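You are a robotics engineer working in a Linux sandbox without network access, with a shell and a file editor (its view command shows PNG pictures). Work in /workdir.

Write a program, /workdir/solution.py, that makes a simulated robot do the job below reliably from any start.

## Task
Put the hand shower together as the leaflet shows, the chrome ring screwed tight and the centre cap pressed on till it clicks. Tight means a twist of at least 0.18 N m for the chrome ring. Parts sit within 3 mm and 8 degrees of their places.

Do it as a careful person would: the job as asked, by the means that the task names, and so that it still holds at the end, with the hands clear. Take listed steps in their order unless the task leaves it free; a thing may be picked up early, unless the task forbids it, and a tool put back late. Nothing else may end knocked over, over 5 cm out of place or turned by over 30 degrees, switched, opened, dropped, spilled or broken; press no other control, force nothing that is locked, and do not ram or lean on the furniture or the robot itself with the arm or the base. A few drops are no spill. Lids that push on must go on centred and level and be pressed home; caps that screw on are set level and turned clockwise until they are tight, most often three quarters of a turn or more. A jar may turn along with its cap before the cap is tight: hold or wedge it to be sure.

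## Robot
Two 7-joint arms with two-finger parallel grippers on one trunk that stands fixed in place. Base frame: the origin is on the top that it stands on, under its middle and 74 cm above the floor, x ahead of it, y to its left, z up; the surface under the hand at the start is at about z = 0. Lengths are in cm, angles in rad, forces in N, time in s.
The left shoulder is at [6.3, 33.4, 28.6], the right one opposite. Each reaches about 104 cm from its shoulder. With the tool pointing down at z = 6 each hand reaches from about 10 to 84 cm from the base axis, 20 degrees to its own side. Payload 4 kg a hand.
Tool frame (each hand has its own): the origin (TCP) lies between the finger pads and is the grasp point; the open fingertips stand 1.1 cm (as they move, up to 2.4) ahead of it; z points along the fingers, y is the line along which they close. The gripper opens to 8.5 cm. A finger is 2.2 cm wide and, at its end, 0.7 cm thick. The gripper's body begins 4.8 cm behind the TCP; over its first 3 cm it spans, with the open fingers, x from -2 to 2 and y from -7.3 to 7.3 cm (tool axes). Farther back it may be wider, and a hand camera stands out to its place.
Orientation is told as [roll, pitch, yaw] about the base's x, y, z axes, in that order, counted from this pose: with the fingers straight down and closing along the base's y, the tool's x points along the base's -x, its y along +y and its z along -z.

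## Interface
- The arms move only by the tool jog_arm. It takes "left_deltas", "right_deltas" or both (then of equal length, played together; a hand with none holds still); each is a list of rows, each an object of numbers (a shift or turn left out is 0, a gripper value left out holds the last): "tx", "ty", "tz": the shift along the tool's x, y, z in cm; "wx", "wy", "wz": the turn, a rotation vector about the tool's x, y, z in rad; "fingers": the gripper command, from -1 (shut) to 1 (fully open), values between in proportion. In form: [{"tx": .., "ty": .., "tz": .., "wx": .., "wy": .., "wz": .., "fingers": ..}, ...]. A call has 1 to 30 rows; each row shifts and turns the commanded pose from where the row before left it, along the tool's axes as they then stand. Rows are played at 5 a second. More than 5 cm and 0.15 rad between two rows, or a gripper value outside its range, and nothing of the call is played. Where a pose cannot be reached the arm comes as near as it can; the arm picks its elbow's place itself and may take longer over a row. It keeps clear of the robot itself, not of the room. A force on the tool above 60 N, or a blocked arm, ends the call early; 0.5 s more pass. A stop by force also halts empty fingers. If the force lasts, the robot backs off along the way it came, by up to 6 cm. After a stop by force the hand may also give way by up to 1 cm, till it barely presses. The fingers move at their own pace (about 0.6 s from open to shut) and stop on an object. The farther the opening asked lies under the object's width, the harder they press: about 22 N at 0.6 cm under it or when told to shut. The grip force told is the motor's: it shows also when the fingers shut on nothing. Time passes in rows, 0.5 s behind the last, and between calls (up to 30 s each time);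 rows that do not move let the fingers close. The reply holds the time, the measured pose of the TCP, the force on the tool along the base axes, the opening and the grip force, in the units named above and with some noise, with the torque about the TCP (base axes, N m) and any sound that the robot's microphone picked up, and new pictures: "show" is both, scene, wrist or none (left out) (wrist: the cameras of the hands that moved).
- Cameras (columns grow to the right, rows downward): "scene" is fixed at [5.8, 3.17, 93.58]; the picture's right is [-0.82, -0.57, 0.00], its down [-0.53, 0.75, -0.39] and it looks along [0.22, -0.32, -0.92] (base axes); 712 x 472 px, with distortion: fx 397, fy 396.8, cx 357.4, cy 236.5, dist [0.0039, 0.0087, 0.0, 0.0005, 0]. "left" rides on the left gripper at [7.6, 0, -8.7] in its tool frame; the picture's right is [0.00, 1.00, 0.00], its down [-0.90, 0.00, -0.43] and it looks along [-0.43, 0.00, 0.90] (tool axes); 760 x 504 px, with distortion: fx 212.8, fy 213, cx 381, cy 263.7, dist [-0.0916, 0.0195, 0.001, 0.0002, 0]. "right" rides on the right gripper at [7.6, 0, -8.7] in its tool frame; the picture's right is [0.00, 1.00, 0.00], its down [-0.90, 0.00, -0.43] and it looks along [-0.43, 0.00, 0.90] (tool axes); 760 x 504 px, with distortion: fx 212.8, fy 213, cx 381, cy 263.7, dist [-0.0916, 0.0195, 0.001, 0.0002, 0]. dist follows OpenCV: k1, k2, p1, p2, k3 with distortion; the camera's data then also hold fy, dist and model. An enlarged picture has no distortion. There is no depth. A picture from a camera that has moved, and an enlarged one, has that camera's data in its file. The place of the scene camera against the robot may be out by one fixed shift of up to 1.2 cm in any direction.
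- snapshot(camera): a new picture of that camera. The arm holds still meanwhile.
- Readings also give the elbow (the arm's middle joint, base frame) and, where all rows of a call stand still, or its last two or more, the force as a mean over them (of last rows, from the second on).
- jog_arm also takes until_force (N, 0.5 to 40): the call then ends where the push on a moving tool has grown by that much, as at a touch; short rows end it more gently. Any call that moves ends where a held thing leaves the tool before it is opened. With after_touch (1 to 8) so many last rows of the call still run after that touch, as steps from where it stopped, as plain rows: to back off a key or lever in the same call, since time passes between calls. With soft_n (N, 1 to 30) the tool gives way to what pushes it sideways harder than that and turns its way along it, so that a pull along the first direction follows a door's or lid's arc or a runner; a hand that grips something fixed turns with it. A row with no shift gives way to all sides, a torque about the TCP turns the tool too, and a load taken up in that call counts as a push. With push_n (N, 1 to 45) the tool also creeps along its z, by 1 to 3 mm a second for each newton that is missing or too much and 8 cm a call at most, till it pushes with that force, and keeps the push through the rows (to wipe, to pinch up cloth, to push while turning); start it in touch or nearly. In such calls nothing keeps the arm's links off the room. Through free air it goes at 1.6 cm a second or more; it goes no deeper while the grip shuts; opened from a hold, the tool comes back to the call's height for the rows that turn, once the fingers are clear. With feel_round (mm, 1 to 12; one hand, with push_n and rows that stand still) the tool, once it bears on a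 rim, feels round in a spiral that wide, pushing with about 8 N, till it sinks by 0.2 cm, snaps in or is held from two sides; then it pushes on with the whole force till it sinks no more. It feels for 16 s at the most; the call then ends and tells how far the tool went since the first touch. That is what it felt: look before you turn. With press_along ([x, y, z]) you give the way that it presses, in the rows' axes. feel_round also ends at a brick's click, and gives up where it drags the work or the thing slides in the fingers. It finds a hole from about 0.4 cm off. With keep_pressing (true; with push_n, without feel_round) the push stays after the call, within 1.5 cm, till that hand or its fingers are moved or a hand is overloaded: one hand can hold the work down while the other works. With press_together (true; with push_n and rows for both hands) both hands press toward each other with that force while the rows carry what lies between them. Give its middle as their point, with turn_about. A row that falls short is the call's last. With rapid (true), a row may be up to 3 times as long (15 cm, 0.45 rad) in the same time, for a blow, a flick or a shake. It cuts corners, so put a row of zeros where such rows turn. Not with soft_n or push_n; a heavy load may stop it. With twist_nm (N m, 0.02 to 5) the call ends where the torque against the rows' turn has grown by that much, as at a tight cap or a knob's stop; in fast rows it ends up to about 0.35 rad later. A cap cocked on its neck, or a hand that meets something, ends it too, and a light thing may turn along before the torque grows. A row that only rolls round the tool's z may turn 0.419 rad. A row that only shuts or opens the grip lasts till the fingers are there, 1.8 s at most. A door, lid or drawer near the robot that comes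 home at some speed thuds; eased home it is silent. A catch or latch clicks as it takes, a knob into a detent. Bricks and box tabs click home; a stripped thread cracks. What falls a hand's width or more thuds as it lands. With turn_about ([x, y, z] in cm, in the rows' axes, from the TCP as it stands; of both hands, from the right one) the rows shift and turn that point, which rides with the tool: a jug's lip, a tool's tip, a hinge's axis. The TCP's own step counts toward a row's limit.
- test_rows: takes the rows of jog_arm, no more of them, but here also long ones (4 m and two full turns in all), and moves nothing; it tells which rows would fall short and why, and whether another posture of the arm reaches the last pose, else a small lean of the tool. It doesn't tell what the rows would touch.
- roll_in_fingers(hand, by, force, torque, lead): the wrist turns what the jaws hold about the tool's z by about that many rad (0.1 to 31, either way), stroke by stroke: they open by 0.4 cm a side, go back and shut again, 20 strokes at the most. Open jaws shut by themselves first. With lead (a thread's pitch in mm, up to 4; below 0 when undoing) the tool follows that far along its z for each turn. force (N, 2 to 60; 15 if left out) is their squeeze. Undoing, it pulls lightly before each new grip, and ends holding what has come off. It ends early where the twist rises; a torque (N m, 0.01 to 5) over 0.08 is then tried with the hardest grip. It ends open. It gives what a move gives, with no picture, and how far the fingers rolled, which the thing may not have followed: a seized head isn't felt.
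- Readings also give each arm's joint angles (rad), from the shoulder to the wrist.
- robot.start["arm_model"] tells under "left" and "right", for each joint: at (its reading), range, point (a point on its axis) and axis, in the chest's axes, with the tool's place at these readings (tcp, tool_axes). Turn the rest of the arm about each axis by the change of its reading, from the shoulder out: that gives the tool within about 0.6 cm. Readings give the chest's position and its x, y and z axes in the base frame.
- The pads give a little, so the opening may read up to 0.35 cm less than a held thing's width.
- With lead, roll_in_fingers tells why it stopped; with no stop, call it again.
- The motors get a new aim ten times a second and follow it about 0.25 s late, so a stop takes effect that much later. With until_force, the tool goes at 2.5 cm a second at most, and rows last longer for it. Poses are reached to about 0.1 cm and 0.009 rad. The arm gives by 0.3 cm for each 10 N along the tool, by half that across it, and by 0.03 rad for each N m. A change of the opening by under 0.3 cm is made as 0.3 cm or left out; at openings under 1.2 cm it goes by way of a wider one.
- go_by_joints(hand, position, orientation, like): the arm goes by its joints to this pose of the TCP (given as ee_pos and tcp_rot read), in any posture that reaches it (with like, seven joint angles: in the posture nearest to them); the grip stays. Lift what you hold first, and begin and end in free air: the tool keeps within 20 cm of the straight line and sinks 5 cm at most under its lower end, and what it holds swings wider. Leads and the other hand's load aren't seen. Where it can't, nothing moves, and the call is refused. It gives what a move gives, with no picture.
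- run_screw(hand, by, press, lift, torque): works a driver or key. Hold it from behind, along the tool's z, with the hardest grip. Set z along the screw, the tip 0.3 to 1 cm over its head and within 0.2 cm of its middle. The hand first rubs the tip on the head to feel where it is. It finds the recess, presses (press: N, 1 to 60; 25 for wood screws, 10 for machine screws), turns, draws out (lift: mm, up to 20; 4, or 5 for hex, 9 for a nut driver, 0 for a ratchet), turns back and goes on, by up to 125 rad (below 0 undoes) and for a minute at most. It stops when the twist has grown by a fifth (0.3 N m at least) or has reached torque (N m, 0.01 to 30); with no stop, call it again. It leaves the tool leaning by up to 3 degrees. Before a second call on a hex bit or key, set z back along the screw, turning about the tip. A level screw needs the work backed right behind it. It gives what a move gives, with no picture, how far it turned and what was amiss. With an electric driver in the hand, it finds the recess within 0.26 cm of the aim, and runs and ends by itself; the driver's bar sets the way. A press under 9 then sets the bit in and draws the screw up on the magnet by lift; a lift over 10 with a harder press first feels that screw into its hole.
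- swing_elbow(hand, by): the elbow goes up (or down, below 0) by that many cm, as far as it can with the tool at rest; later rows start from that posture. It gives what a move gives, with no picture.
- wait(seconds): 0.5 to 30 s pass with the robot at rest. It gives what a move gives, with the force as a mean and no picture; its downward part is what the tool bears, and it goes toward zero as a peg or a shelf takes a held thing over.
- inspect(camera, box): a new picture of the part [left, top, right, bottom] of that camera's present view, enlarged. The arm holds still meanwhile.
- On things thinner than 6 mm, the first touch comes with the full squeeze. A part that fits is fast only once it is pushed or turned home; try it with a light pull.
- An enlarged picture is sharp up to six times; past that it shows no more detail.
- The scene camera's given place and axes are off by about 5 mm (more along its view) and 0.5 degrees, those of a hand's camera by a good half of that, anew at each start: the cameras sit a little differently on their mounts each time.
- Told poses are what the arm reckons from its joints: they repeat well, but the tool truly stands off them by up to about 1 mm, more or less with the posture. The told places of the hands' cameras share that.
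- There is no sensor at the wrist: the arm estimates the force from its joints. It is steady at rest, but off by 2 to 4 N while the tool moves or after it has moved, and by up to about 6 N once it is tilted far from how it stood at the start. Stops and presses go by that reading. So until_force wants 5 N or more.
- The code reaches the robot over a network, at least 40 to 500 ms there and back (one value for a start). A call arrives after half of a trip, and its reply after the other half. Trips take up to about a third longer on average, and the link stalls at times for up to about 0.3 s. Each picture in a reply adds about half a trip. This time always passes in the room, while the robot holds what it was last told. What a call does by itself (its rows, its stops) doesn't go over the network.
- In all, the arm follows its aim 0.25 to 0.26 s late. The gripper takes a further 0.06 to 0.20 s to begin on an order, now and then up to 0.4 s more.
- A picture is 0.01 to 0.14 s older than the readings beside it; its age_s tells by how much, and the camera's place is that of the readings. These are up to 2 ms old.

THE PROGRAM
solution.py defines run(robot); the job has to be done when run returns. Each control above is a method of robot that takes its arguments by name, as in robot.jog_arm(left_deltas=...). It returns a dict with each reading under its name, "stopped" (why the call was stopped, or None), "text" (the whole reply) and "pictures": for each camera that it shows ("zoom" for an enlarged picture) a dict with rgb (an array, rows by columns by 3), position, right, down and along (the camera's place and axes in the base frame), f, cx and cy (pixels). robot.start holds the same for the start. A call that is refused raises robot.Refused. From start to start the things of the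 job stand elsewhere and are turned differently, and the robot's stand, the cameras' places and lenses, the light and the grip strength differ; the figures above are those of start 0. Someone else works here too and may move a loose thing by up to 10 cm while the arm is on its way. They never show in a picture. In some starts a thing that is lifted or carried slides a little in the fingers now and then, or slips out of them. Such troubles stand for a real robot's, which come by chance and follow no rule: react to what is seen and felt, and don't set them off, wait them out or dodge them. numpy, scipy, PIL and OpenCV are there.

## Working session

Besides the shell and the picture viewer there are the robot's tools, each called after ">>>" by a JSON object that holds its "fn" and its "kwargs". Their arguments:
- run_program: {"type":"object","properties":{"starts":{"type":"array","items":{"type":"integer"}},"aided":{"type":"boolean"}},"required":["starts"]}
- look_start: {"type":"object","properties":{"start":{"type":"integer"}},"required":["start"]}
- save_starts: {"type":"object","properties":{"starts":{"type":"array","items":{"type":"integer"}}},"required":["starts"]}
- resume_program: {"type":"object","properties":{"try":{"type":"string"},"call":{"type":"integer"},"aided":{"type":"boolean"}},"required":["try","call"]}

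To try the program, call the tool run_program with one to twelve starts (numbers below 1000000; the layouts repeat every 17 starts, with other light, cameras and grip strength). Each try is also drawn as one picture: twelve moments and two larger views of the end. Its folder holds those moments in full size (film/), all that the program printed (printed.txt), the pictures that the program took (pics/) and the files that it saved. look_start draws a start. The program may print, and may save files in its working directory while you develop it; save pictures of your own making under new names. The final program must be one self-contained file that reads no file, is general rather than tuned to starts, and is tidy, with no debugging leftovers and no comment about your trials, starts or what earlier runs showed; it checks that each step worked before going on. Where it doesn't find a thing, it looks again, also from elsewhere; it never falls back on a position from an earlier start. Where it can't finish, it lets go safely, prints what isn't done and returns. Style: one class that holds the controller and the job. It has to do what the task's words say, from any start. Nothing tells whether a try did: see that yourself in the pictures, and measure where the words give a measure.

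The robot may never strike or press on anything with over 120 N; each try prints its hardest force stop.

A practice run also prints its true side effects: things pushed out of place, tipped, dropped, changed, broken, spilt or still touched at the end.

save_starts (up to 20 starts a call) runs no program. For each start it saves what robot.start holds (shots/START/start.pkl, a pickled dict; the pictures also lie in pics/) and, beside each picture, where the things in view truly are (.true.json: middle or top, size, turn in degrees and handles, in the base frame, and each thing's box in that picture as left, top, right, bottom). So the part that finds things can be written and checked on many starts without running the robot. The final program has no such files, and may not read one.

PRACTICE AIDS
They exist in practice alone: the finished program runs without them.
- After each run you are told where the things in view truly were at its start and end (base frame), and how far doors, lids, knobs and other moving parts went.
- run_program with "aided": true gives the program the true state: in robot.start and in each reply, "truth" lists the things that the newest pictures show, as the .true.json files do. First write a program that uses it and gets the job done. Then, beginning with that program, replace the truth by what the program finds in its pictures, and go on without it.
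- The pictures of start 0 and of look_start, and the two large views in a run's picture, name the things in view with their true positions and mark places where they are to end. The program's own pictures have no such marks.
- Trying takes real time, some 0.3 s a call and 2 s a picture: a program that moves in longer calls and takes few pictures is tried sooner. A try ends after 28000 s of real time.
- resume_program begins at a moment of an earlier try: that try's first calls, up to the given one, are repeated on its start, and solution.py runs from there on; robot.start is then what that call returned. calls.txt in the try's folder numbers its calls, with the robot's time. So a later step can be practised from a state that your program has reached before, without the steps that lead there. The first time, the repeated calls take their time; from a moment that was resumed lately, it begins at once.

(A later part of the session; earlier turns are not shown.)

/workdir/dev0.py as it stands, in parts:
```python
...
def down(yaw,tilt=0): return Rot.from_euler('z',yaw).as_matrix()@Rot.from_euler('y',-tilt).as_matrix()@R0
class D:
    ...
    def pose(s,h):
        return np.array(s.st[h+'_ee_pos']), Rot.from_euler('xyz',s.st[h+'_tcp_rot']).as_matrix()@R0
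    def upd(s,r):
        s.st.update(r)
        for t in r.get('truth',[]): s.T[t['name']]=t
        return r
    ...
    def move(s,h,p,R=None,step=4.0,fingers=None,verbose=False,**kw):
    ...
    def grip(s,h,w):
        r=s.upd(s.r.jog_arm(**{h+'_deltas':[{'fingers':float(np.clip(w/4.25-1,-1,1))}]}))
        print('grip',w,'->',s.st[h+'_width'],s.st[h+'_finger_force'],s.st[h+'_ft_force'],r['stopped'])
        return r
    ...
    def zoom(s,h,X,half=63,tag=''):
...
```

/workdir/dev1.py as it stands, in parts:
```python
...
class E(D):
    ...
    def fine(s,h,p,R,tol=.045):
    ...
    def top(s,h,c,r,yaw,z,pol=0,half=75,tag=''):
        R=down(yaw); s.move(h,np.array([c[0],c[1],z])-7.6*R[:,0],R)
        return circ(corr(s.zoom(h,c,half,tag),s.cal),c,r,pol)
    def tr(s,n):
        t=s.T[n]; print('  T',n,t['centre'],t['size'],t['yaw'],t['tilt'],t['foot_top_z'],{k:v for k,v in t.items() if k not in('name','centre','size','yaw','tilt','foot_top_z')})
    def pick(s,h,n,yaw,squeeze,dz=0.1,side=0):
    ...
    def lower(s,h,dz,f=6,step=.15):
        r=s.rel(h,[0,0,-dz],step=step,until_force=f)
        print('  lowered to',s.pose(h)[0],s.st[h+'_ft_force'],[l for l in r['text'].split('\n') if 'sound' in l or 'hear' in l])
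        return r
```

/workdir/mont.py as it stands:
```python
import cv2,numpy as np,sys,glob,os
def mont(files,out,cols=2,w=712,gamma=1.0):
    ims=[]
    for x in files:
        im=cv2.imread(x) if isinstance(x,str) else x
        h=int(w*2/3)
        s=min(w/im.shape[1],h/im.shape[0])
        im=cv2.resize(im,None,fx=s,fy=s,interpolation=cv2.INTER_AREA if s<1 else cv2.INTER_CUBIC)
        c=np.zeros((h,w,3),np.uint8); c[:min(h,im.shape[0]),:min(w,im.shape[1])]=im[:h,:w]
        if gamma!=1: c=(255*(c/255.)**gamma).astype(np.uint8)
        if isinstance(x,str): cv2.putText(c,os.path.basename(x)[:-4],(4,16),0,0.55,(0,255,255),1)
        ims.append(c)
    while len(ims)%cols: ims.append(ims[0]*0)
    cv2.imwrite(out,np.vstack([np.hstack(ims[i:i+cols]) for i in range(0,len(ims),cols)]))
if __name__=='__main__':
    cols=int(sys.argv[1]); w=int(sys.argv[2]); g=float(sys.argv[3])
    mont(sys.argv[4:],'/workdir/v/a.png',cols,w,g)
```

```bash
cd /workdir && cat > solution.py <<'EOF'
import sys; sys.path.insert(0,'/workdir')
from dev1 import *
def run(robot):
    d=E(robot); h='right'
    d.upd(robot.wait(seconds=.5)) if 0 else None
EOF
cat > dev2.py <<'EOF'
from dev1 import *
def begin(robot):
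    r=robot.wait(seconds=.5)
    robot.start.update({k:v for k,v in r.items() if k not in('pictures','truth')})
    return E(robot)
def txt(r,*keys): print('   ',[l for l in r['text'].split('\n') if not l.startswith(('left_','right_','chest'))])
EOF
cat > solution.py <<'EOF'
import sys; sys.path.insert(0,'/workdir')
from dev2 import *
def run(robot):
    d=begin(robot); h='right'
    d.cmd[h]=(d.cmd[h][0],down(-2))
    head=np.array([36.65,-10.51,5.7]); a=np.radians(-6); u=np.array([np.cos(a),np.sin(a),0])
    g=head+14*u; g[2]=2.2
    d.move('left',[45,10,32],down(1.5),verbose=True)
    RL=down(a+np.pi,.35)
    d.move('left',g+[0,0,14],RL,verbose=True,fingers=.2)
    d.upd(robot.snapshot(camera='scene'))
    d.move('left',g,RL,verbose=True,step=2)
    d.grip('left',0)
    d.upd(robot.snapshot(camera='scene'))
    d.tr('shower handle')
    head=d.top(h,head,2.39,-2,14,0,half=55,tag='head')
    R=down(-2); off=np.array([.08,0,-.16])
    p=np.array([head[0],head[1],7+3.7])-R@off
    d.move(h,[p[0],p[1],13],R,verbose=True)
    d.fine(h,p,R)
    d.lower(h,6)
    print('bottom',(d.pose(h)[0]+R@off)[2]-3.7)
    d.zoom(h,head,100)
    d.upd(robot.snapshot(camera='scene'))
    d.tr('chrome ring')
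EOF
```

```text
(no output)
```

>>> {"fn": "resume_program", "kwargs": {"try": "014_start5", "call": 147, "aided": true}}

```text
start 5: the program ran to its end; ended at 202 s after 14 calls; force stops 0; side effects: shower body is still touched; shower bezel is still touched; picture: runs/015_start5/film.png
truly, at the start (base frame, cm): shower handle middle [45.1, -11.6, 3.4], turned -6.0 degrees; seal ring middle [14.0, 6.0, 1.3], turned 0.0 degrees; inlet strainer middle [49.5, 10.1, 0.8], turned 117.0 degrees; diverter disc middle [28.4, -2.7, 0.5], turned 125.0 degrees; pulse wheel middle [40.5, 12.1, 0.5], turned 152.0 degrees; spray chamber middle [58.6, -1.7, 0.7], turned -94.0 degrees; nozzle plate middle [22.3, 6.6, 1.4], turned 2.0 degrees; chrome ring middle [60.8, 12.4, 1.8], turned -104.0 degrees; centre cap middle [61.8, -13.4, 0.6], turned 56.0 degrees; leaflet middle [45.9, 28.9, 13.3], turned 4.0 degrees
truly, at the end (base frame, cm): shower handle middle [44.6, -11.4, 3.4], turned -5.0 degrees; seal ring middle [36.5, -10.6, 2.2], turned 87.0 degrees; inlet strainer middle [35.3, -10.6, 3.1], turned 29.0 degrees; diverter disc middle [36.5, -10.7, 3.5], turned -5.0 degrees; pulse wheel middle [36.5, -10.7, 4.5], turned 134.0 degrees; spray chamber middle [36.5, -10.6, 4.7], turned -122.0 degrees; nozzle plate middle [36.6, -10.6, 5.6], turned -22.0 degrees; chrome ring middle [36.6, -10.6, 4.7], turned -150.0 degrees; centre cap middle [61.8, -13.4, 0.6], turned 56.0 degrees; leaflet middle [45.9, 28.9, 13.3], turned 4.0 degrees
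move left [45 10 32] err [-0.02 -0.03 -0.04] [ 0.0002  0.003  -0.003 ] F [-1.5, 2.0, 0.4] w 8.51 0.1 t 182.9 [0.332, 0.368, -0.295, 1.381, 0.105, 1.412, 1.019]
move left [ 50.57 -11.97  16.2 ] err [-0.103  0.113  0.08 ] [-0.0006 -0.006   0.0021] F [-0.4, 1.3, 0.9] w 5.11 0.2 t 186.9 [0.693, 1.332, -0.25, 0.03, 0.031, 2.059, -0.672]
move left [ 50.57 -11.97   2.2 ] err [-0.023  0.133  0.12 ] [-0.0004 -0.004   0.0001] F [-0.8, 2.1, 4.1] w 5.11 0.8 t 189.3 [0.651, 1.353, -0.232, 0.44, 0.024, 1.639, -0.632]
grip 0 -> 2.48 35.3 [0.5, -1.0, 6.2] None
  T shower handle [44.6, -11.4, 3.4] [21.9, 5.8, 6.7] -6.0 0 [0.0, 6.7] {}
  circ [ 36.627 -10.478   5.7  ] 2.405 0.0019
move right [ 36.59 -10.55  13.  ] err [-0.064  0.061  0.08 ] [ 0.0041 -0.0008  0.    ] F [-0.1, -1.1, -0.4] w 5.81 34.4 t 193.9 [0.471, 0.421, -0.208, 1.988, 0.119, 0.744, 0.393]
  fine 0 [ 0.   -0.04 -0.03]
STOP stopped in row 30 (right hand): the force on the tool changed by as much as was asked; the commanded pose now lies on the row's line, as far along as the tool got
  lowered to [ 36.61 -10.51   6.41] [1.1, 0.2, 1.4] []
bottom 2.87
  T chrome ring [36.6, -10.6, 4.7] [5.7, 5.7, 3.7] -150.0 0 [2.8, 6.5] {}
```

```bash
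cd /workdir && ls runs/015_start5/pics | tail -8 && tail -16 runs/015_start5/calls.txt && python mont.py 2 640 1 $(ls runs/015_start5/pics/*.png | tail -4)
```

```text
181_scene.json
181_scene.png
183_zoom.json
183_zoom.png
188_zoom.json
188_zoom.png
189_scene.json
189_scene.png
146 178.6 s jog_arm
147 178.7 s inspect
148 179.9 s wait
149 182.9 s jog_arm
150 186.9 s jog_arm
151 187.0 s snapshot
152 189.3 s jog_arm
153 191.1 s jog_arm
154 191.2 s snapshot
155 192.3 s jog_arm
156 192.4 s inspect
157 193.9 s jog_arm
158 194.9 s jog_arm
159 201.6 s jog_arm
160 201.7 s inspect
161 201.9 s snapshot
```

View /workdir/v/a.png

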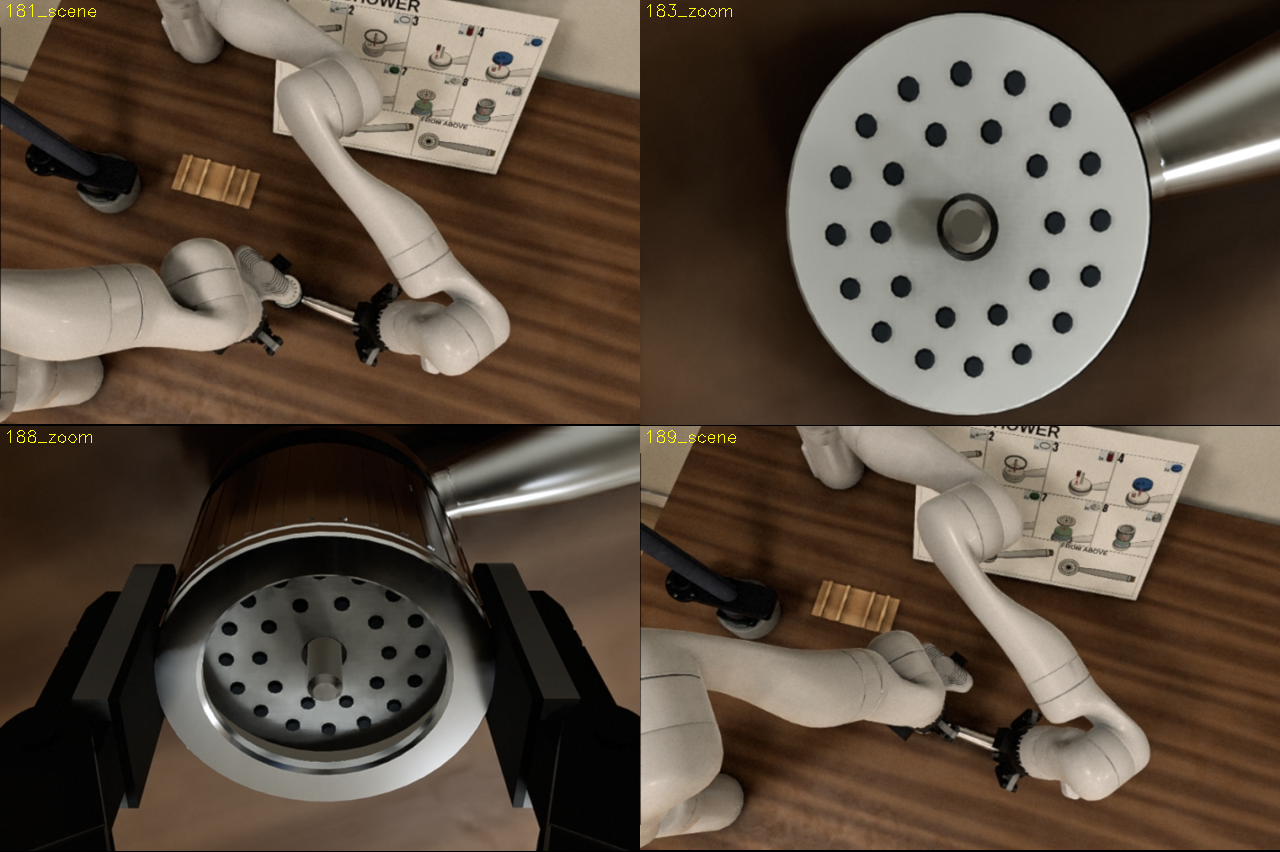

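```bash
cd /workdir && cat > solution.py <<'EOF'
import sys; sys.path.insert(0,'/workdir')
from dev2 import *
def run(robot):
    d=begin(robot); h='right'
    def show(r,tag=''):
        print(tag,r['time'],r['right_ee_pos'],r['right_tcp_rot'],r['right_ft_force'],r['right_wrist_torque'],r['left_ft_force'],r['left_wrist_torque'],r['right_width'],r['stopped'],[l for l in r['text'].split('\n') if 'sound' in l or 'hear' in l or 'micro' in l])
    show(d.st)
    for s in range(4):
        for k in range(5):
            r=d.upd(robot.jog_arm(right_deltas=[{'wz':.15}]*4,push_n=6,twist_nm=.3)); show(r)
            if r['stopped'] and 'torque' in r['stopped']: break
        d.zoom(h,[36.6,-10.6,6],100); d.tr('chrome ring')
        if r['stopped'] and 'torque' in r['stopped']: break
        d.grip(h,6.8)
        r=d.upd(robot.jog_arm(right_deltas=[{'wz':-.375}]*8+[{}])); show(r,'back')
        d.grip(h,5.2)
    txt(r)
    r=d.upd(robot.wait(seconds=1)); show(r,'wait')
EOF
```

```text
(no output)
```

>>> {"fn": "resume_program", "kwargs": {"try": "015_start5", "call": 161, "aided": true}}

```text
start 5: the program ran to its end; ended at 259 s after 38 calls; force stops 0; side effects: shower body is still touched; shower bezel is still touched; picture: runs/016_start5/film.png
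truly, at the start (base frame, cm): shower handle middle [45.1, -11.6, 3.4], turned -6.0 degrees; seal ring middle [14.0, 6.0, 1.3], turned 0.0 degrees; inlet strainer middle [49.5, 10.1, 0.8], turned 117.0 degrees; diverter disc middle [28.4, -2.7, 0.5], turned 125.0 degrees; pulse wheel middle [40.5, 12.1, 0.5], turned 152.0 degrees; spray chamber middle [58.6, -1.7, 0.7], turned -94.0 degrees; nozzle plate middle [22.3, 6.6, 1.4], turned 2.0 degrees; chrome ring middle [60.8, 12.4, 1.8], turned -104.0 degrees; centre cap middle [61.8, -13.4, 0.6], turned 56.0 degrees; leaflet middle [45.9, 28.9, 13.3], turned 4.0 degrees
truly, at the end (base frame, cm): shower handle middle [44.6, -11.4, 3.4], turned -6.0 degrees; seal ring middle [36.5, -10.6, 2.2], turned 86.0 degrees; diverter disc middle [36.5, -10.6, 3.5], turned -6.0 degrees; spray chamber middle [36.5, -10.6, 4.7], turned -122.0 degrees; nozzle plate middle [36.6, -10.5, 5.6], turned -22.0 degrees; chrome ring middle [36.6, -10.6, 4.3], turned -117.0 degrees; centre cap middle [61.8, -13.4, 0.6], turned 56.0 degrees; leaflet middle [45.9, 28.9, 13.3], turned 4.0 degrees
.7, 5.7, 3.7] -133.0 0 [2.6, 6.3] {}
grip 6.8 -> 6.77 0.0 [2.3, 0.4, 0.7] None
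back 229.7 [36.57, -10.55, 5.76] [0.0, 0.005, -1.993] [-0.1, -0.1, 0.3] [0.0, 0.11, 0.07] [-0.9, 0.8, 0.0] [-0.04, -0.23, 0.06] 6.77 None []
grip 5.2 -> 5.77 26.9 [0.1, 0.0, 1.1] None
 232.4 [36.59, -10.56, 5.75] [-0.002, 0.002, -2.595] [-0.2, -1.1, 6.8] [-0.12, 0.26, 0.19] [-1.3, 0.1, -0.3] [-0.01, -0.42, 0.01] 5.77 None []
 233.8 [36.59, -10.56, 5.73] [-0.002, 0.0, 3.087] [0.9, -2.0, 5.0] [-0.14, 0.22, 0.17] [-1.1, 0.8, 0.6] [-0.08, -0.35, 0.02] 5.74 None []
 235.3 [36.59, -10.54, 5.71] [-0.004, -0.002, 2.493] [-0.1, -2.5, 4.1] [0.36, 0.01, 0.16] [-0.9, 0.3, -0.5] [-0.06, -0.28, -0.08] 5.74 None []
 236.8 [36.59, -10.55, 5.69] [-0.004, -0.002, 1.89] [-1.0, -0.8, 3.9] [-0.24, -0.15, 0.19] [-1.1, 0.6, -0.2] [-0.04, -0.36, -0.08] 5.74 None []
 238.3 [36.58, -10.54, 5.67] [-0.004, -0.007, 1.291] [-0.5, -1.6, 5.3] [-0.13, 0.0, 0.14] [-1.1, 0.8, 0.1] [-0.04, -0.36, -0.07] 5.74 None []
  T chrome ring [36.6, -10.5, 4.4] [5.7, 5.7, 3.7] 55.0 0 [2.5, 6.2] {}
grip 6.8 -> 6.85 0.1 [1.4, 0.0, 0.1] None
back 242.9 [36.58, -10.5, 5.49] [-0.007, 0.009, -1.993] [0.9, 0.1, 0.7] [-0.06, 0.2, 0.17] [-1.3, 0.7, 0.0] [-0.01, -0.35, -0.04] 6.85 None []
grip 5.2 -> 5.81 30.3 [0.8, -0.1, 0.8] None
 245.6 [36.59, -10.53, 5.48] [-0.005, 0.007, -2.59] [-1.2, -0.8, 6.8] [-0.03, -0.05, 0.16] [-1.1, 0.8, 0.0] [-0.04, -0.3, 0.05] 5.81 None []
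 247.1 [36.6, -10.52, 5.46] [-0.005, 0.0, 3.093] [0.5, -3.4, 5.6] [0.14, 0.16, 0.08] [-1.1, 0.9, 0.1] [-0.07, -0.3, 0.01] 5.81 None []
 248.6 [36.6, -10.48, 5.44] [-0.005, -0.004, 2.491] [-0.7, -2.4, 4.7] [0.06, -0.14, 0.1] [-0.8, 0.6, -0.4] [-0.11, -0.35, -0.12] 5.81 None []
 250.1 [36.59, -10.53, 5.41] [-0.007, -0.005, 1.894] [0.0, -1.7, 4.7] [0.04, -0.02, 0.15] [-0.7, 0.7, 0.2] [-0.08, -0.32, -0.09] 5.81 None []
 251.5 [36.58, -10.53, 5.39] [-0.007, -0.007, 1.295] [-1.6, -1.7, 7.8] [0.05, -0.1, 0.14] [-0.3, 0.1, -0.2] [0.0, -0.34, -0.12] 5.81 None []
  T chrome ring [36.6, -10.5, 4.3] [5.7, 5.7, 3.7] -117.0 0 [2.4, 6.1] {}
grip 6.8 -> 6.81 0.2 [1.0, -0.5, 0.8] None
back 256.1 [36.58, -10.48, 5.2] [0.0, 0.006, -1.99] [1.0, -0.6, -0.3] [0.23, 0.13, 0.1] [-1.6, 0.3, 0.9] [0.0, -0.29, 0.0] 6.81 None []
grip 5.2 -> 5.74 20.5 [0.2, -0.8, 3.2] None
    ['time: 256.1', "right joints allow a turn about the tool's z of: [4.712, -3.665]"]
wait 258.9 [36.62, -10.5, 5.22] [0.0, 0.006, -1.991] [0.2, -0.1, 2.7] [0.22, 0.01, 0.1] [-1.2, 0.5, 1.0] [-0.18, -0.31, -0.02] 5.74 None []
```

```bash
cd /workdir && cut -c1-200 runs/016_start5/printed.txt | head -24
```

```text
 203.1 [36.65, -10.48, 6.43] [0.0, 0.009, -2.0] [3.3, -0.1, 1.0] [0.04, -0.39, 0.13] [-1.6, 0.7, 0.4] [-0.11, -0.14, 0.11] 5.81 None []
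 204.6 [36.66, -10.55, 6.37] [-0.002, 0.002, -2.604] [3.1, -1.6, 4.3] [-0.14, -0.16, 0.13] [-2.4, 0.8, 0.9] [-0.12, -0.2, 0.05] 5.81 None []
 206.1 [36.71, -10.61, 6.34] [-0.002, -0.003, 3.084] [2.8, -2.2, 7.6] [-0.2, -0.1, 0.08] [-2.4, 0.4, 1.0] [0.02, -0.22, 0.01] 5.81 None []
 207.5 [36.68, -10.63, 6.32] [0.0, -0.005, 2.48] [4.1, -2.9, 4.2] [0.2, 0.0, 0.14] [-3.5, 1.5, 1.8] [-0.07, -0.27, -0.09] 5.81 None []
 209.0 [36.62, -10.61, 6.31] [0.0, -0.005, 1.883] [0.5, -3.6, 5.5] [0.17, -0.36, 0.01] [-3.0, 1.8, 0.5] [-0.28, -0.01, -0.24] 5.81 None []
 210.9 [36.51, -10.59, 6.28] [0.0, -0.007, 1.286] [-0.8, -3.2, 8.5] [-0.15, -0.11, 0.07] [-2.0, 2.3, 1.7] [0.02, -0.07, -0.31] 5.81 None []
  T chrome ring [36.6, -10.4, 4.6] [5.7, 5.7, 3.7] 38.0 0 [2.7, 6.4] {}
grip 6.8 -> 6.81 0.1 [1.2, -1.4, -1.1] None
back 215.6 [36.62, -10.49, 6.07] [-0.007, 0.002, -1.997] [0.3, -0.2, 0.0] [-0.08, 0.05, 0.05] [-2.1, 0.9, -0.1] [-0.06, -0.29, 0.07] 6.81 None []
grip 5.2 -> 5.77 26.9 [0.2, -0.4, 0.1] None
 218.2 [36.66, -10.54, 6.07] [-0.007, 0.004, -2.597] [1.6, -0.2, 7.0] [-0.02, 0.33, 0.07] [-1.8, 0.4, 0.0] [-0.06, -0.29, 0.07] 5.77 None []
 219.7 [36.67, -10.59, 6.06] [-0.007, 0.0, 3.084] [3.6, -1.5, 3.2] [-0.13, 0.25, -0.02] [-1.9, 0.5, -0.2] [-0.11, -0.28, 0.09] 5.77 None []
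 221.7 [36.66, -10.61, 6.04] [-0.005, -0.005, 2.489] [0.4, -2.6, 7.5] [-0.01, -0.03, 0.07] [-2.5, 1.3, 0.4] [-0.08, -0.31, -0.05] 5.77 None []
 223.6 [36.62, -10.59, 6.02] [-0.005, -0.005, 1.889] [-0.6, -3.7, 6.8] [0.24, -0.12, 0.1] [-1.9, 1.4, 0.1] [-0.19, -0.27, -0.1] 5.77 None []
 225.1 [36.53, -10.59, 5.99] [-0.007, -0.007, 1.288] [0.1, -3.0, 8.0] [0.12, -0.04, 0.13] [-1.6, 1.3, 0.1] [-0.14, -0.27, -0.12] 5.77 None []
  T chrome ring [36.6, -10.5, 4.5] [5.7, 5.7, 3.7] -133.0 0 [2.6, 6.3] {}
grip 6.8 -> 6.77 0.0 [2.3, 0.4, 0.7] None
back 229.7 [36.57, -10.55, 5.76] [0.0, 0.005, -1.993] [-0.1, -0.1, 0.3] [0.0, 0.11, 0.07] [-0.9, 0.8, 0.0] [-0.04, -0.23, 0.06] 6.77 None []
grip 5.2 -> 5.77 26.9 [0.1, 0.0, 1.1] None
 232.4 [36.59, -10.56, 5.75] [-0.002, 0.002, -2.595] [-0.2, -1.1, 6.8] [-0.12, 0.26, 0.19] [-1.3, 0.1, -0.3] [-0.01, -0.42, 0.01] 5.77 None []
 233.8 [36.59, -10.56, 5.73] [-0.002, 0.0, 3.087] [0.9, -2.0, 5.0] [-0.14, 0.22, 0.17] [-1.1, 0.8, 0.6] [-0.08, -0.35, 0.02] 5.74 None []
 235.3 [36.59, -10.54, 5.71] [-0.004, -0.002, 2.493] [-0.1, -2.5, 4.1] [0.36, 0.01, 0.16] [-0.9, 0.3, -0.5] [-0.06, -0.28, -0.08] 5.74 None []
 236.8 [36.59, -10.55, 5.69] [-0.004, -0.002, 1.89] [-1.0, -0.8, 3.9] [-0.24, -0.15, 0.19] [-1.1, 0.6, -0.2] [-0.04, -0.36, -0.08] 5.74 None []
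 238.3 [36.58, -10.54, 5.67] [-0.004, -0.007, 1.291] [-0.5, -1.6, 5.3] [-0.13, 0.0, 0.14] [-1.1, 0.8, 0.1] [-0.04, -0.36, -0.07] 5.74 None []
```

```bash
cd /workdir && cat > solution.py <<'EOF'
import sys; sys.path.insert(0,'/workdir')
from dev2 import *
def run(robot):
    d=begin(robot); h='right'
    def show(r,tag=''):
        print(tag,r['time'],r['right_ee_pos'],r['right_tcp_rot'][2],r['right_ft_force'],r['right_wrist_torque'][2],r['left_ft_force'],r['left_wrist_torque'][2],r['right_width'],r['stopped'],[l for l in r['text'].split('\n') if 'sound' in l or 'hear' in l or 'micro' in l])
    show(d.st)
    d.grip(h,0)
    n=0
    for k in range(14):
        r=d.upd(robot.jog_arm(right_deltas=[{'wz':.06}]*4,push_n=6,twist_nm=.3)); show(r)
        d.zoom(h,[36.6,-10.6,6],100); t=d.T['chrome ring']; print(t['yaw'],t['foot_top_z'],d.T['shower handle']['yaw'])
        if r['stopped'] and 'torque' in r['stopped']:
            n+=1; txt(r)
            r=d.upd(robot.wait(seconds=1)); show(r,'wait')
            if n==2: break
EOF
```

```text
(no output)
```

>>> {"fn": "resume_program", "kwargs": {"try": "016_start5", "call": 199, "aided": true}}

```text
start 5: the program ran to its end; ended at 271 s after 12 calls; force stops 0; side effects: shower body is still touched; shower bezel is still touched; picture: runs/017_start5/film.png
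truly, at the start (base frame, cm): shower handle middle [45.1, -11.6, 3.4], turned -6.0 degrees; seal ring middle [14.0, 6.0, 1.3], turned 0.0 degrees; inlet strainer middle [49.5, 10.1, 0.8], turned 117.0 degrees; diverter disc middle [28.4, -2.7, 0.5], turned 125.0 degrees; pulse wheel middle [40.5, 12.1, 0.5], turned 152.0 degrees; spray chamber middle [58.6, -1.7, 0.7], turned -94.0 degrees; nozzle plate middle [22.3, 6.6, 1.4], turned 2.0 degrees; chrome ring middle [60.8, 12.4, 1.8], turned -104.0 degrees; centre cap middle [61.8, -13.4, 0.6], turned 56.0 degrees; leaflet middle [45.9, 28.9, 13.3], turned 4.0 degrees
truly, at the end (base frame, cm): shower handle middle [44.6, -11.4, 3.4], turned -6.0 degrees; seal ring middle [36.5, -10.5, 2.2], turned 86.0 degrees; nozzle plate middle [36.6, -10.5, 5.6], turned -22.0 degrees; chrome ring middle [36.6, -10.6, 4.2], turned -155.0 degrees; centre cap middle [61.8, -13.4, 0.6], turned 56.0 degrees; leaflet middle [45.9, 28.9, 13.3], turned 4.0 degrees
 260.0 [36.62, -10.48, 5.21] -1.991 [0.4, -0.3, 4.1] 0.12 [-1.2, 0.4, 1.2] -0.05 5.74 None []
grip 0 -> 5.74 34.2 [0.8, -0.3, 0.9] None
 262.8 [36.64, -10.48, 5.21] -2.227 [-0.3, -0.9, 4.3] 0.08 [-1.3, 0.7, 1.4] -0.02 5.74 None []
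-130.0 [2.4, 6.1] -6.0
 264.3 [36.65, -10.5, 5.2] -2.468 [-0.5, -0.7, 4.6] -0.01 [-0.8, 0.3, 1.9] -0.04 5.74 None []
-144.0 [2.4, 6.1] -6.0
 265.9 [36.64, -10.53, 5.19] -2.616 [0.3, -1.4, 0.0] -0.24 [-1.9, 1.8, 1.6] 0.1 5.74 stopped in row 4 (right hand): the torque grew by the amount asked; the commanded pose is now the measured one []
-152.0 [2.4, 6.1] -5.0
    ['time: 265.9', "right joints allow a turn about the tool's z of: [4.014, -4.363]", 'stopped in row 4 (right hand): the torque grew by the amount asked; the commanded pose is now the measured one']
wait 267.6 [36.66, -10.52, 5.19] -2.616 [0.8, -1.8, 0.0] -0.29 [-1.4, 2.1, 1.9] -0.01 5.74 None []
 268.7 [36.68, -10.52, 5.2] -2.671 [0.4, -1.9, 2.3] -0.17 [-1.7, 2.5, -0.5] 0.21 5.74 stopped in row 3 (right hand): the torque grew by the amount asked; the commanded pose is now the measured one []
-155.0 [2.4, 6.1] -6.0
    ['time: 268.7', "right joints allow a turn about the tool's z of: [4.014, -4.363]", 'stopped in row 3 (right hand): the torque grew by the amount asked; the commanded pose is now the measured one']
wait 270.5 [36.67, -10.51, 5.2] -2.665 [0.8, -1.3, 0.0] -0.04 [-1.2, 2.5, -0.2] 0.08 5.74 None []
```

```bash
cd /workdir && cat > solution.py <<'EOF'
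import sys; sys.path.insert(0,'/workdir')
from dev2 import *
def run(robot):
    d=begin(robot); h='right'
    def show(r,tag=''):
        print(tag,r['time'],r['right_ee_pos'],r['right_tcp_rot'][2],r['right_ft_force'],r['right_wrist_torque'][2],r['left_ft_force'],r['left_wrist_torque'][2],r['right_width'],r['stopped'],[l for l in r['text'].split('\n') if 'sound' in l or 'hear' in l or 'micro' in l])
    def st():
        d.zoom(h,[36.6,-10.6,6],100); t=d.T['chrome ring']; print(t['yaw'],t['foot_top_z'],d.T['shower handle']['yaw'])
    show(d.st)
    r=d.upd(robot.roll_in_fingers(hand=h,by=20,force=25,torque=.35,lead=2.2)); show(r); txt(r); st()
    print([k for k in r.keys()])
    r=d.upd(robot.roll_in_fingers(hand=h,by=2,force=25,torque=.35,lead=2.2)); show(r); txt(r); st()
    d.grip(h,0)
    for tw in (.2,.3,.5,.8,1.2):
        r=d.upd(robot.jog_arm(right_deltas=[{'wz':.03}]*12,twist_nm=tw)); show(r,tw); st()
        r=d.upd(robot.wait(seconds=1)); show(r,'wait')
EOF
```

```text
(no output)
```

>>> {"fn": "resume_program", "kwargs": {"try": "015_start5", "call": 161, "aided": true}}

```text
start 5: the program ran to its end; ended at 292 s after 21 calls; force stops 0; side effects: shower body is still touched; shower bezel is still touched; picture: runs/018_start5/film.png
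truly, at the start (base frame, cm): shower handle middle [45.1, -11.6, 3.4], turned -6.0 degrees; seal ring middle [14.0, 6.0, 1.3], turned 0.0 degrees; inlet strainer middle [49.5, 10.1, 0.8], turned 117.0 degrees; diverter disc middle [28.4, -2.7, 0.5], turned 125.0 degrees; pulse wheel middle [40.5, 12.1, 0.5], turned 152.0 degrees; spray chamber middle [58.6, -1.7, 0.7], turned -94.0 degrees; nozzle plate middle [22.3, 6.6, 1.4], turned 2.0 degrees; chrome ring middle [60.8, 12.4, 1.8], turned -104.0 degrees; centre cap middle [61.8, -13.4, 0.6], turned 56.0 degrees; leaflet middle [45.9, 28.9, 13.3], turned 4.0 degrees
truly, at the end (base frame, cm): shower handle middle [44.2, -11.3, 3.4], turned -10.0 degrees; seal ring middle [36.3, -9.9, 2.2], turned 82.0 degrees; nozzle plate middle [36.3, -9.9, 5.6], turned -27.0 degrees; chrome ring middle [36.3, -9.9, 4.2], turned -173.0 degrees; centre cap middle [61.8, -13.4, 0.6], turned 56.0 degrees; leaflet middle [45.9, 28.9, 13.3], turned 4.0 degrees
  ['time: 261.4', 'fingers rolled: 12.671', 'strokes: 6', 'stopped: the twist at the wrist rose to the torque asked for']
-158.0 [2.4, 6.1] -6.0
['stopped', 'text', 'time', 'left_ee_pos', 'left_tcp_rot', 'left_ft_force', 'left_mean force', 'left_wrist_torque', 'left_width', 'left_finger_force', 'left_joint angles', 'left_elbow', 'right_ee_pos', 'right_tcp_rot', 'right_ft_force', 'right_mean force', 'right_wrist_torque', 'right_width', 'right_finger_force', 'right_joint angles', 'right_elbow', 'chest position', 'chest axes', 'fingers rolled', 'strokes', 'truth', 'pictures']
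 273.4 [36.52, -10.33, 6.1] 1.941 [0.8, -0.4, 0.3] 0.17 [0.3, 0.8, 0.6] -0.04 7.1 the twist at the wrist rose to the torque asked for []
    ['time: 273.4', 'fingers rolled: 0.017', 'strokes: 2', 'stopped: the twist at the wrist rose to the torque asked for']
-161.0 [2.4, 6.1] -6.0
grip 0 -> 5.74 34.4 [0.5, -0.9, 0.1] None
0.2 276.2 [36.48, -10.29, 6.12] 1.93 [1.0, -1.6, 0.5] 0.34 [-1.7, -0.2, 0.1] 0.03 5.74 stopped in row 2 (right hand): the torque grew by the amount asked; the commanded pose is now the measured one []
-161.0 [2.4, 6.1] -6.0
wait 278.0 [36.48, -10.29, 6.11] 1.928 [1.5, -2.0, 0.0] 0.23 [-1.0, 0.5, 1.2] 0.1 5.74 None []
0.3 279.1 [36.46, -10.21, 6.1] 1.911 [0.3, -1.0, 1.5] 0.06 [-2.1, 0.5, 0.6] 0.07 5.74 stopped in row 3 (right hand): the torque grew by the amount asked; the commanded pose is now the measured one []
-163.0 [2.4, 6.1] -7.0
wait 280.8 [36.46, -10.2, 6.1] 1.909 [1.9, -0.9, -0.1] -0.13 [-0.3, 1.2, 3.5] 0.01 5.74 None []
0.5 282.0 [36.41, -10.14, 6.11] 1.88 [0.7, -1.3, 1.4] -0.29 [-1.3, 2.4, -0.1] 0.26 5.74 stopped in row 3 (right hand): the torque grew by the amount asked; the commanded pose is now the measured one []
-164.0 [2.4, 6.1] -7.0
wait 283.8 [36.4, -10.11, 6.11] 1.88 [2.1, -2.2, 0.5] -0.33 [-1.0, 3.8, -0.7] 0.2 5.74 None []
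0.8 285.1 [36.36, -9.93, 6.11] 1.84 [1.2, -0.7, 0.6] -0.19 [-0.5, 1.4, 0.1] 0.41 5.74 stopped in row 4 (right hand): the torque grew by the amount asked; the commanded pose is now the measured one []
-167.0 [2.4, 6.1] -8.0
wait 286.9 [36.33, -9.92, 6.12] 1.838 [0.0, -1.8, 0.3] -0.27 [-0.7, 1.8, -0.3] 0.25 5.74 None []
1.2 290.4 [36.35, -9.76, 6.11] 1.683 [0.5, -0.5, 1.9] 0.07 [-0.2, 0.0, 1.2] 0.19 5.7 stopped in row 8 (right hand): the torque grew by the amount asked; the commanded pose is now the measured one []
-173.0 [2.4, 6.1] -10.0
wait 292.1 [36.33, -9.76, 6.11] 1.683 [2.6, -1.1, 0.3] 0.0 [-1.9, 2.4, 0.0] -0.07 5.7 None []
```

```bash
cd /workdir && cat > solution.py <<'EOF'
import sys; sys.path.insert(0,'/workdir')
from dev2 import *
def run(robot):
    d=begin(robot); h='right'
    print(d.st['right_tcp_rot'],d.st['right_joint angles'])
    d.cmd[h]=(d.cmd[h][0],down(d.st['right_tcp_rot'][2]))
    d.rel(h,[0,0,8])
    d.grip('left',5); d.rel('left',[0,0,14]); d.move('left',[40,15,35],down(1.5))
    d.move(h,[36,-10,14],down(-3)); d.move(h,[36,-10,14],down(-2))
    d.T['centre cap']=dict(centre=[61.8,-13.4,.6])
    off=d.pick(h,'centre cap',-2,.5,dz=.45)
    head=d.top(h,[36.6,-10.5,6.1],2.07,-2,14,0,half=55,tag='head')
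    R=down(-2)
    p=np.array([head[0],head[1],7+1.2])-R@off
    d.move(h,[p[0],p[1],13],R); d.fine(h,p,R)
    d.zoom(h,head,85)
    r=d.lower(h,1.5); txt(r); d.tr('centre cap'); d.zoom(h,head,85)
    r=d.upd(robot.jog_arm(right_deltas=[{}]*3,push_n=8,feel_round=2)); txt(r); d.tr('centre cap'); print(r['right_ee_pos'],r['right_ft_force'])
    for f in (12,18,25,32,40):
        r=d.upd(robot.jog_arm(right_deltas=[{}]*6,push_n=f)); txt(r);  print(f,r['right_ee_pos'],r['right_ft_force'],[k for k in r if not k.startswith(('left','right'))]); d.zoom(h,head,85); d.tr('centre cap')
EOF
```

```text
(no output)
```

>>> {"fn": "resume_program", "kwargs": {"try": "018_start5", "call": 164, "aided": true}}

```text
start 5: the program ran to its end; ended at 326 s after 40 calls; force stops 0; side effects: shower face is still touched; shower cap is still touched; picture: runs/019_start5/film.png
truly, at the start (base frame, cm): shower handle middle [45.1, -11.6, 3.4], turned -6.0 degrees; seal ring middle [14.0, 6.0, 1.3], turned 0.0 degrees; inlet strainer middle [49.5, 10.1, 0.8], turned 117.0 degrees; diverter disc middle [28.4, -2.7, 0.5], turned 125.0 degrees; pulse wheel middle [40.5, 12.1, 0.5], turned 152.0 degrees; spray chamber middle [58.6, -1.7, 0.7], turned -94.0 degrees; nozzle plate middle [22.3, 6.6, 1.4], turned 2.0 degrees; chrome ring middle [60.8, 12.4, 1.8], turned -104.0 degrees; centre cap middle [61.8, -13.4, 0.6], turned 56.0 degrees; leaflet middle [45.9, 28.9, 13.3], turned 4.0 degrees
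truly, at the end (base frame, cm): shower handle middle [44.7, -11.0, 3.3], turned -3.0 degrees; seal ring middle [36.6, -10.6, 2.2], turned 89.0 degrees; nozzle plate middle [36.7, -10.6, 5.5], turned -19.0 degrees; chrome ring middle [36.7, -10.6, 4.2], turned -155.0 degrees; centre cap middle [36.7, -10.6, 6.5], turned 61.0 degrees; leaflet middle [45.9, 28.9, 13.3], turned 4.0 degrees
  ] 0.744 0.0068
  off [-0.044 -0.038  1.749]
  circ [ 61.667 -13.483  11.54 ] 0.744 0.0082
  off [-0.015 -0.058  1.75 ]
  T centre cap [61.7, -13.6, 10.9] [1.6, 1.6, 1.2] 56.0 0 [10.3, 11.5] {}
  circ [ 36.576 -10.551   6.1  ] 2.066 0.0027
  fine 4 [-0.06 -0.04 -0.  ]
STOP stopped in row 10 (right hand): the force on the tool changed by as much as was asked; the commanded pose now lies on the row's line, as far along as the tool got
  lowered to [ 36.62 -10.5    8.94] [1.4, -0.8, 1.3] []
    ['time: 298.2', "right joints allow a turn about the tool's z of: [4.712, -3.665]", "stopped in row 10 (right hand): the force on the tool changed by as much as was asked; the commanded pose now lies on the row's line, as far along as the tool got"]
  T centre cap [36.6, -10.6, 6.6] [1.6, 1.6, 1.2] 56.0 0 [6.0, 7.2] {}
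    ['time: 315.6', "right joints allow a turn about the tool's z of: [4.712, -3.665]", 'the right tool went since the first touch: [0.04, -0.05, 0.0]']
  T centre cap [36.6, -10.6, 6.6] [1.6, 1.6, 1.2] 56.0 1 [6.0, 7.2] {}
[36.66, -10.55, 8.93] [1.3, 0.1, 6.0]
    ['time: 317.4', "right joints allow a turn about the tool's z of: [4.712, -3.665]"]
12 [36.67, -10.54, 8.91] [-0.2, -0.8, 12.9] ['stopped', 'text', 'time', 'chest position', 'chest axes', 'truth', 'pictures']
  T centre cap [36.6, -10.6, 6.6] [1.6, 1.6, 1.2] 56.0 1 [5.9, 7.2] {}
    ['time: 319.9', "right joints allow a turn about the tool's z of: [4.712, -3.665]"]
18 [36.67, -10.53, 8.84] [-1.2, -1.1, 17.4] ['stopped', 'text', 'time', 'chest position', 'chest axes', 'truth', 'pictures']
  T centre cap [36.7, -10.6, 6.6] [1.6, 1.6, 1.2] 57.0 0 [5.9, 7.2] {}
    ['time: 321.8', "right joints allow a turn about the tool's z of: [4.712, -3.665]"]
25 [36.71, -10.49, 8.21] [-3.4, -0.4, 25.9] ['stopped', 'text', 'time', 'chest position', 'chest axes', 'truth', 'pictures']
  T centre cap [36.7, -10.6, 6.6] [1.6, 1.6, 1.2] 61.0 0 [5.9, 7.2] {}
    ['time: 323.8', "right joints allow a turn about the tool's z of: [4.712, -3.665]"]
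32 [36.73, -10.48, 8.21] [-4.8, -1.4, 33.0] ['stopped', 'text', 'time', 'chest position', 'chest axes', 'truth', 'pictures']
  T centre cap [36.7, -10.6, 6.5] [1.6, 1.6, 1.2] 61.0 1 [5.9, 7.2] {}
    ['time: 325.8', "right joints allow a turn about the tool's z of: [4.712, -3.665]"]
40 [36.75, -10.47, 8.2] [-5.9, -2.4, 39.8] ['stopped', 'text', 'time', 'chest position', 'chest axes', 'truth', 'pictures']
  T centre cap [36.7, -10.6, 6.5] [1.6, 1.6, 1.2] 61.0 1 [5.9, 7.2] {}
```

```bash
cd /workdir && tail -22 runs/019_start5/calls.txt && python mont.py 3 430 0.7 $(ls runs/019_start5/pics/*.png | tail -12)
```

```text
183 288.1 s inspect
184 289.4 s jog_arm
185 290.4 s jog_arm
186 291.4 s jog_arm
187 292.4 s jog_arm
188 293.4 s jog_arm
189 294.4 s jog_arm
190 295.4 s jog_arm
191 295.5 s inspect
192 298.2 s jog_arm
193 298.3 s inspect
194 315.6 s jog_arm
195 317.4 s jog_arm
196 317.5 s inspect
197 319.9 s jog_arm
198 320.0 s inspect
199 321.8 s jog_arm
200 321.9 s inspect
201 323.8 s jog_arm
202 323.9 s inspect
203 325.8 s jog_arm
204 325.9 s inspect
```

View /workdir/v/a.png

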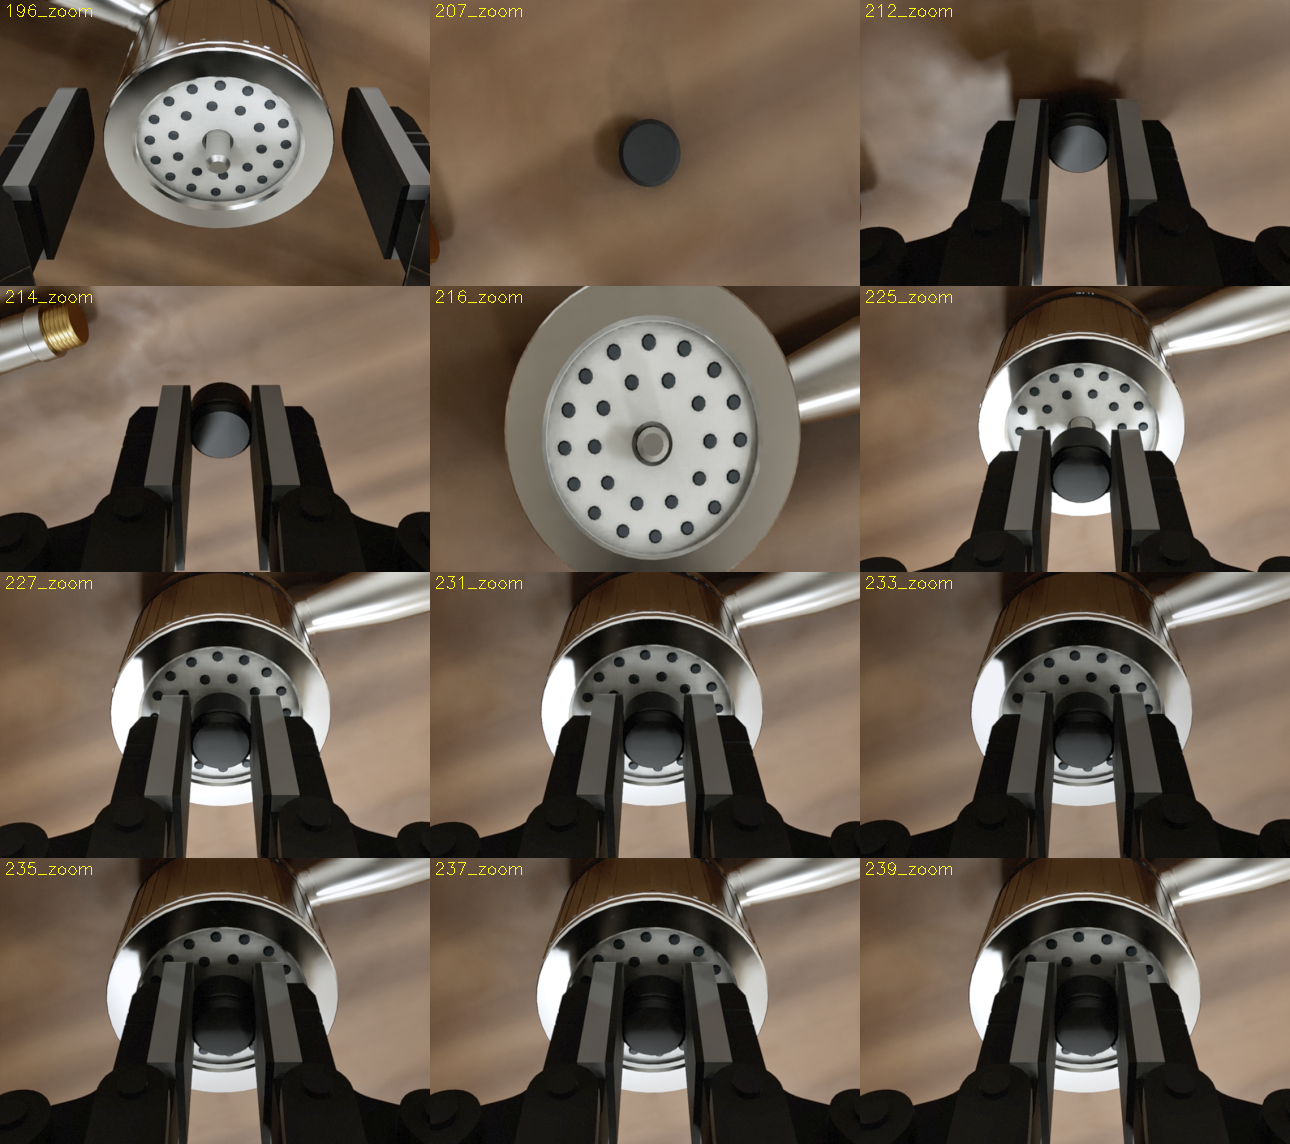

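```bash
cd /workdir && cat > solution.py <<'EOF'
import sys; sys.path.insert(0,'/workdir')
from dev2 import *
def run(robot):
    d=begin(robot); h='right'
    d.cmd[h]=(d.cmd[h][0],down(-2))
    head=np.array([36.6,-10.55,7])
    d.grip(h,2.3); d.rel(h,[0,0,2.5]); d.grip(h,0)
    d.zoom(h,head,85); d.tr('centre cap')
    r=d.lower(h,3); txt(r)
    for f in (10,15,20,25,30,35,40,45):
        r=d.upd(robot.jog_arm(right_deltas=[{}]*6,push_n=f)); txt(r);  print(f,r['right_ee_pos'],r['right_ft_force'],r['right_width'],[k for k in r if not k.startswith(('left','right','chest'))]); d.zoom(h,head,85); d.tr('centre cap')
    d.cmd[h]=(d.pose(h)[0],down(-2)); d.rel(h,[0,0,8])
    d.zoom(h,head,85); d.tr('centre cap')
EOF
```

```text
(no output)
```

>>> {"fn": "resume_program", "kwargs": {"try": "019_start5", "call": 193, "aided": true}}

```text
start 5: the program ran to its end; ended at 324 s after 24 calls; force stops 0; side effects: none; picture: runs/020_start5/film.png
truly, at the start (base frame, cm): shower handle middle [45.1, -11.6, 3.4], turned -6.0 degrees; seal ring middle [14.0, 6.0, 1.3], turned 0.0 degrees; inlet strainer middle [49.5, 10.1, 0.8], turned 117.0 degrees; diverter disc middle [28.4, -2.7, 0.5], turned 125.0 degrees; pulse wheel middle [40.5, 12.1, 0.5], turned 152.0 degrees; spray chamber middle [58.6, -1.7, 0.7], turned -94.0 degrees; nozzle plate middle [22.3, 6.6, 1.4], turned 2.0 degrees; chrome ring middle [60.8, 12.4, 1.8], turned -104.0 degrees; centre cap middle [61.8, -13.4, 0.6], turned 56.0 degrees; leaflet middle [45.9, 28.9, 13.3], turned 4.0 degrees
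truly, at the end (base frame, cm): shower handle middle [44.7, -11.3, 3.4], turned -6.0 degrees; seal ring middle [36.7, -10.4, 2.2], turned 86.0 degrees; nozzle plate middle [36.7, -10.5, 5.5], turned -22.0 degrees; chrome ring middle [36.7, -10.5, 4.2], turned -158.0 degrees; centre cap middle [36.7, -10.5, 6.5], turned 56.0 degrees; leaflet middle [45.9, 28.9, 13.3], turned 4.0 degrees
 on the row's line, as far along as the tool got
  lowered to [ 36.61 -10.52   9.58] [0.1, -0.3, 1.6] []
    ['time: 307.0', "right joints allow a turn about the tool's z of: [4.712, -3.665]", "stopped in row 15 (right hand): the force on the tool changed by as much as was asked; the commanded pose now lies on the row's line, as far along as the tool got"]
    ['time: 308.8', "right joints allow a turn about the tool's z of: [4.712, -3.665]"]
10 [36.63, -10.51, 9.54] [-1.7, -1.7, 10.4] 0.0 ['stopped', 'text', 'time', 'truth', 'pictures']
  T centre cap [36.6, -10.6, 6.6] [1.6, 1.6, 1.2] 56.0 0 [6.0, 7.2] {}
    ['time: 310.7', "right joints allow a turn about the tool's z of: [4.712, -3.665]"]
15 [36.64, -10.53, 9.55] [-2.5, -2.0, 14.7] 0.0 ['stopped', 'text', 'time', 'truth', 'pictures']
  T centre cap [36.6, -10.6, 6.6] [1.6, 1.6, 1.2] 56.0 0 [6.0, 7.2] {}
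    ['time: 312.7', "right joints allow a turn about the tool's z of: [4.712, -3.665]"]
20 [36.65, -10.51, 9.53] [-3.5, -3.0, 19.6] 0.0 ['stopped', 'text', 'time', 'truth', 'pictures']
  T centre cap [36.6, -10.5, 6.6] [1.6, 1.6, 1.2] 56.0 0 [5.9, 7.2] {}
    ['time: 314.7', "right joints allow a turn about the tool's z of: [4.712, -3.665]", 'heard: snap']
25 [36.61, -10.49, 9.41] [-4.1, -4.2, 26.4] 0.0 ['stopped', 'text', 'time', 'heard', 'truth', 'pictures']
  T centre cap [36.6, -10.5, 6.5] [1.6, 1.6, 1.2] 56.0 0 [5.9, 7.1] {}
    ['time: 316.7', "right joints allow a turn about the tool's z of: [4.712, -3.665]"]
30 [36.64, -10.47, 9.41] [-5.1, -5.1, 31.2] 0.0 ['stopped', 'text', 'time', 'truth', 'pictures']
  T centre cap [36.6, -10.5, 6.5] [1.6, 1.6, 1.2] 56.0 0 [5.8, 7.1] {}
    ['time: 318.6', "right joints allow a turn about the tool's z of: [4.712, -3.665]"]
35 [36.65, -10.45, 9.4] [-4.5, -5.6, 35.0] 0.0 ['stopped', 'text', 'time', 'truth', 'pictures']
  T centre cap [36.7, -10.5, 6.5] [1.6, 1.6, 1.2] 56.0 0 [5.9, 7.1] {}
    ['time: 320.6', "right joints allow a turn about the tool's z of: [4.712, -3.665]"]
40 [36.68, -10.41, 9.39] [-5.7, -6.1, 39.6] 0.0 ['stopped', 'text', 'time', 'truth', 'pictures']
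  T centre cap [36.7, -10.5, 6.5] [1.6, 1.6, 1.2] 56.0 0 [5.8, 7.1] {}
    ['time: 322.6', "right joints allow a turn about the tool's z of: [4.712, -3.665]"]
45 [36.7, -10.38, 9.38] [-6.4, -7.0, 44.3] 0.0 ['stopped', 'text', 'time', 'truth', 'pictures']
  T centre cap [36.7, -10.5, 6.5] [1.6, 1.6, 1.2] 56.0 0 [5.8, 7.1] {}
  T centre cap [36.7, -10.5, 6.5] [1.6, 1.6, 1.2] 56.0 0 [5.9, 7.1] {}
```

```bash
cd /workdir && cat > solution.py <<'EOF'
import sys; sys.path.insert(0,'/workdir')
from dev2 import *
def run(robot):
    d=E(robot); h='right'
    d.move('left',[35,30,35],down(0))
    t=d.T['shower handle']; a=np.radians(t['yaw']); u=np.array([np.cos(a),np.sin(a),0]); head=np.array(t['centre'])-8.05*u
    g=head+7.5*u; 
    d.move(h,[g[0],g[1],20],down(-1.6)); d.move(h,[g[0],g[1],12],down(a-np.pi),fingers=.2)
    d.zoom(h,head+8*u,250)
    d.move(h,[g[0],g[1],2.6],down(a-np.pi),step=2,verbose=True)
    d.grip(h,0)
    d.move(h,[g[0],g[1],8],verbose=True)
    d.zoom(h,head+8*u,250); d.tr('shower handle')
    d.move(h,[35,-30,8],down(a-np.pi+1.2),verbose=True)
    d.zoom(h,[35,-30,4],250); d.tr('shower handle')
    d.move(h,[35,-30,3.2]); d.lower(h,1.2); d.grip(h,5); d.rel(h,[0,0,10]); d.zoom(h,[35,-30,4],250); d.tr('shower handle')
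EOF
```

```text
(no output)
```

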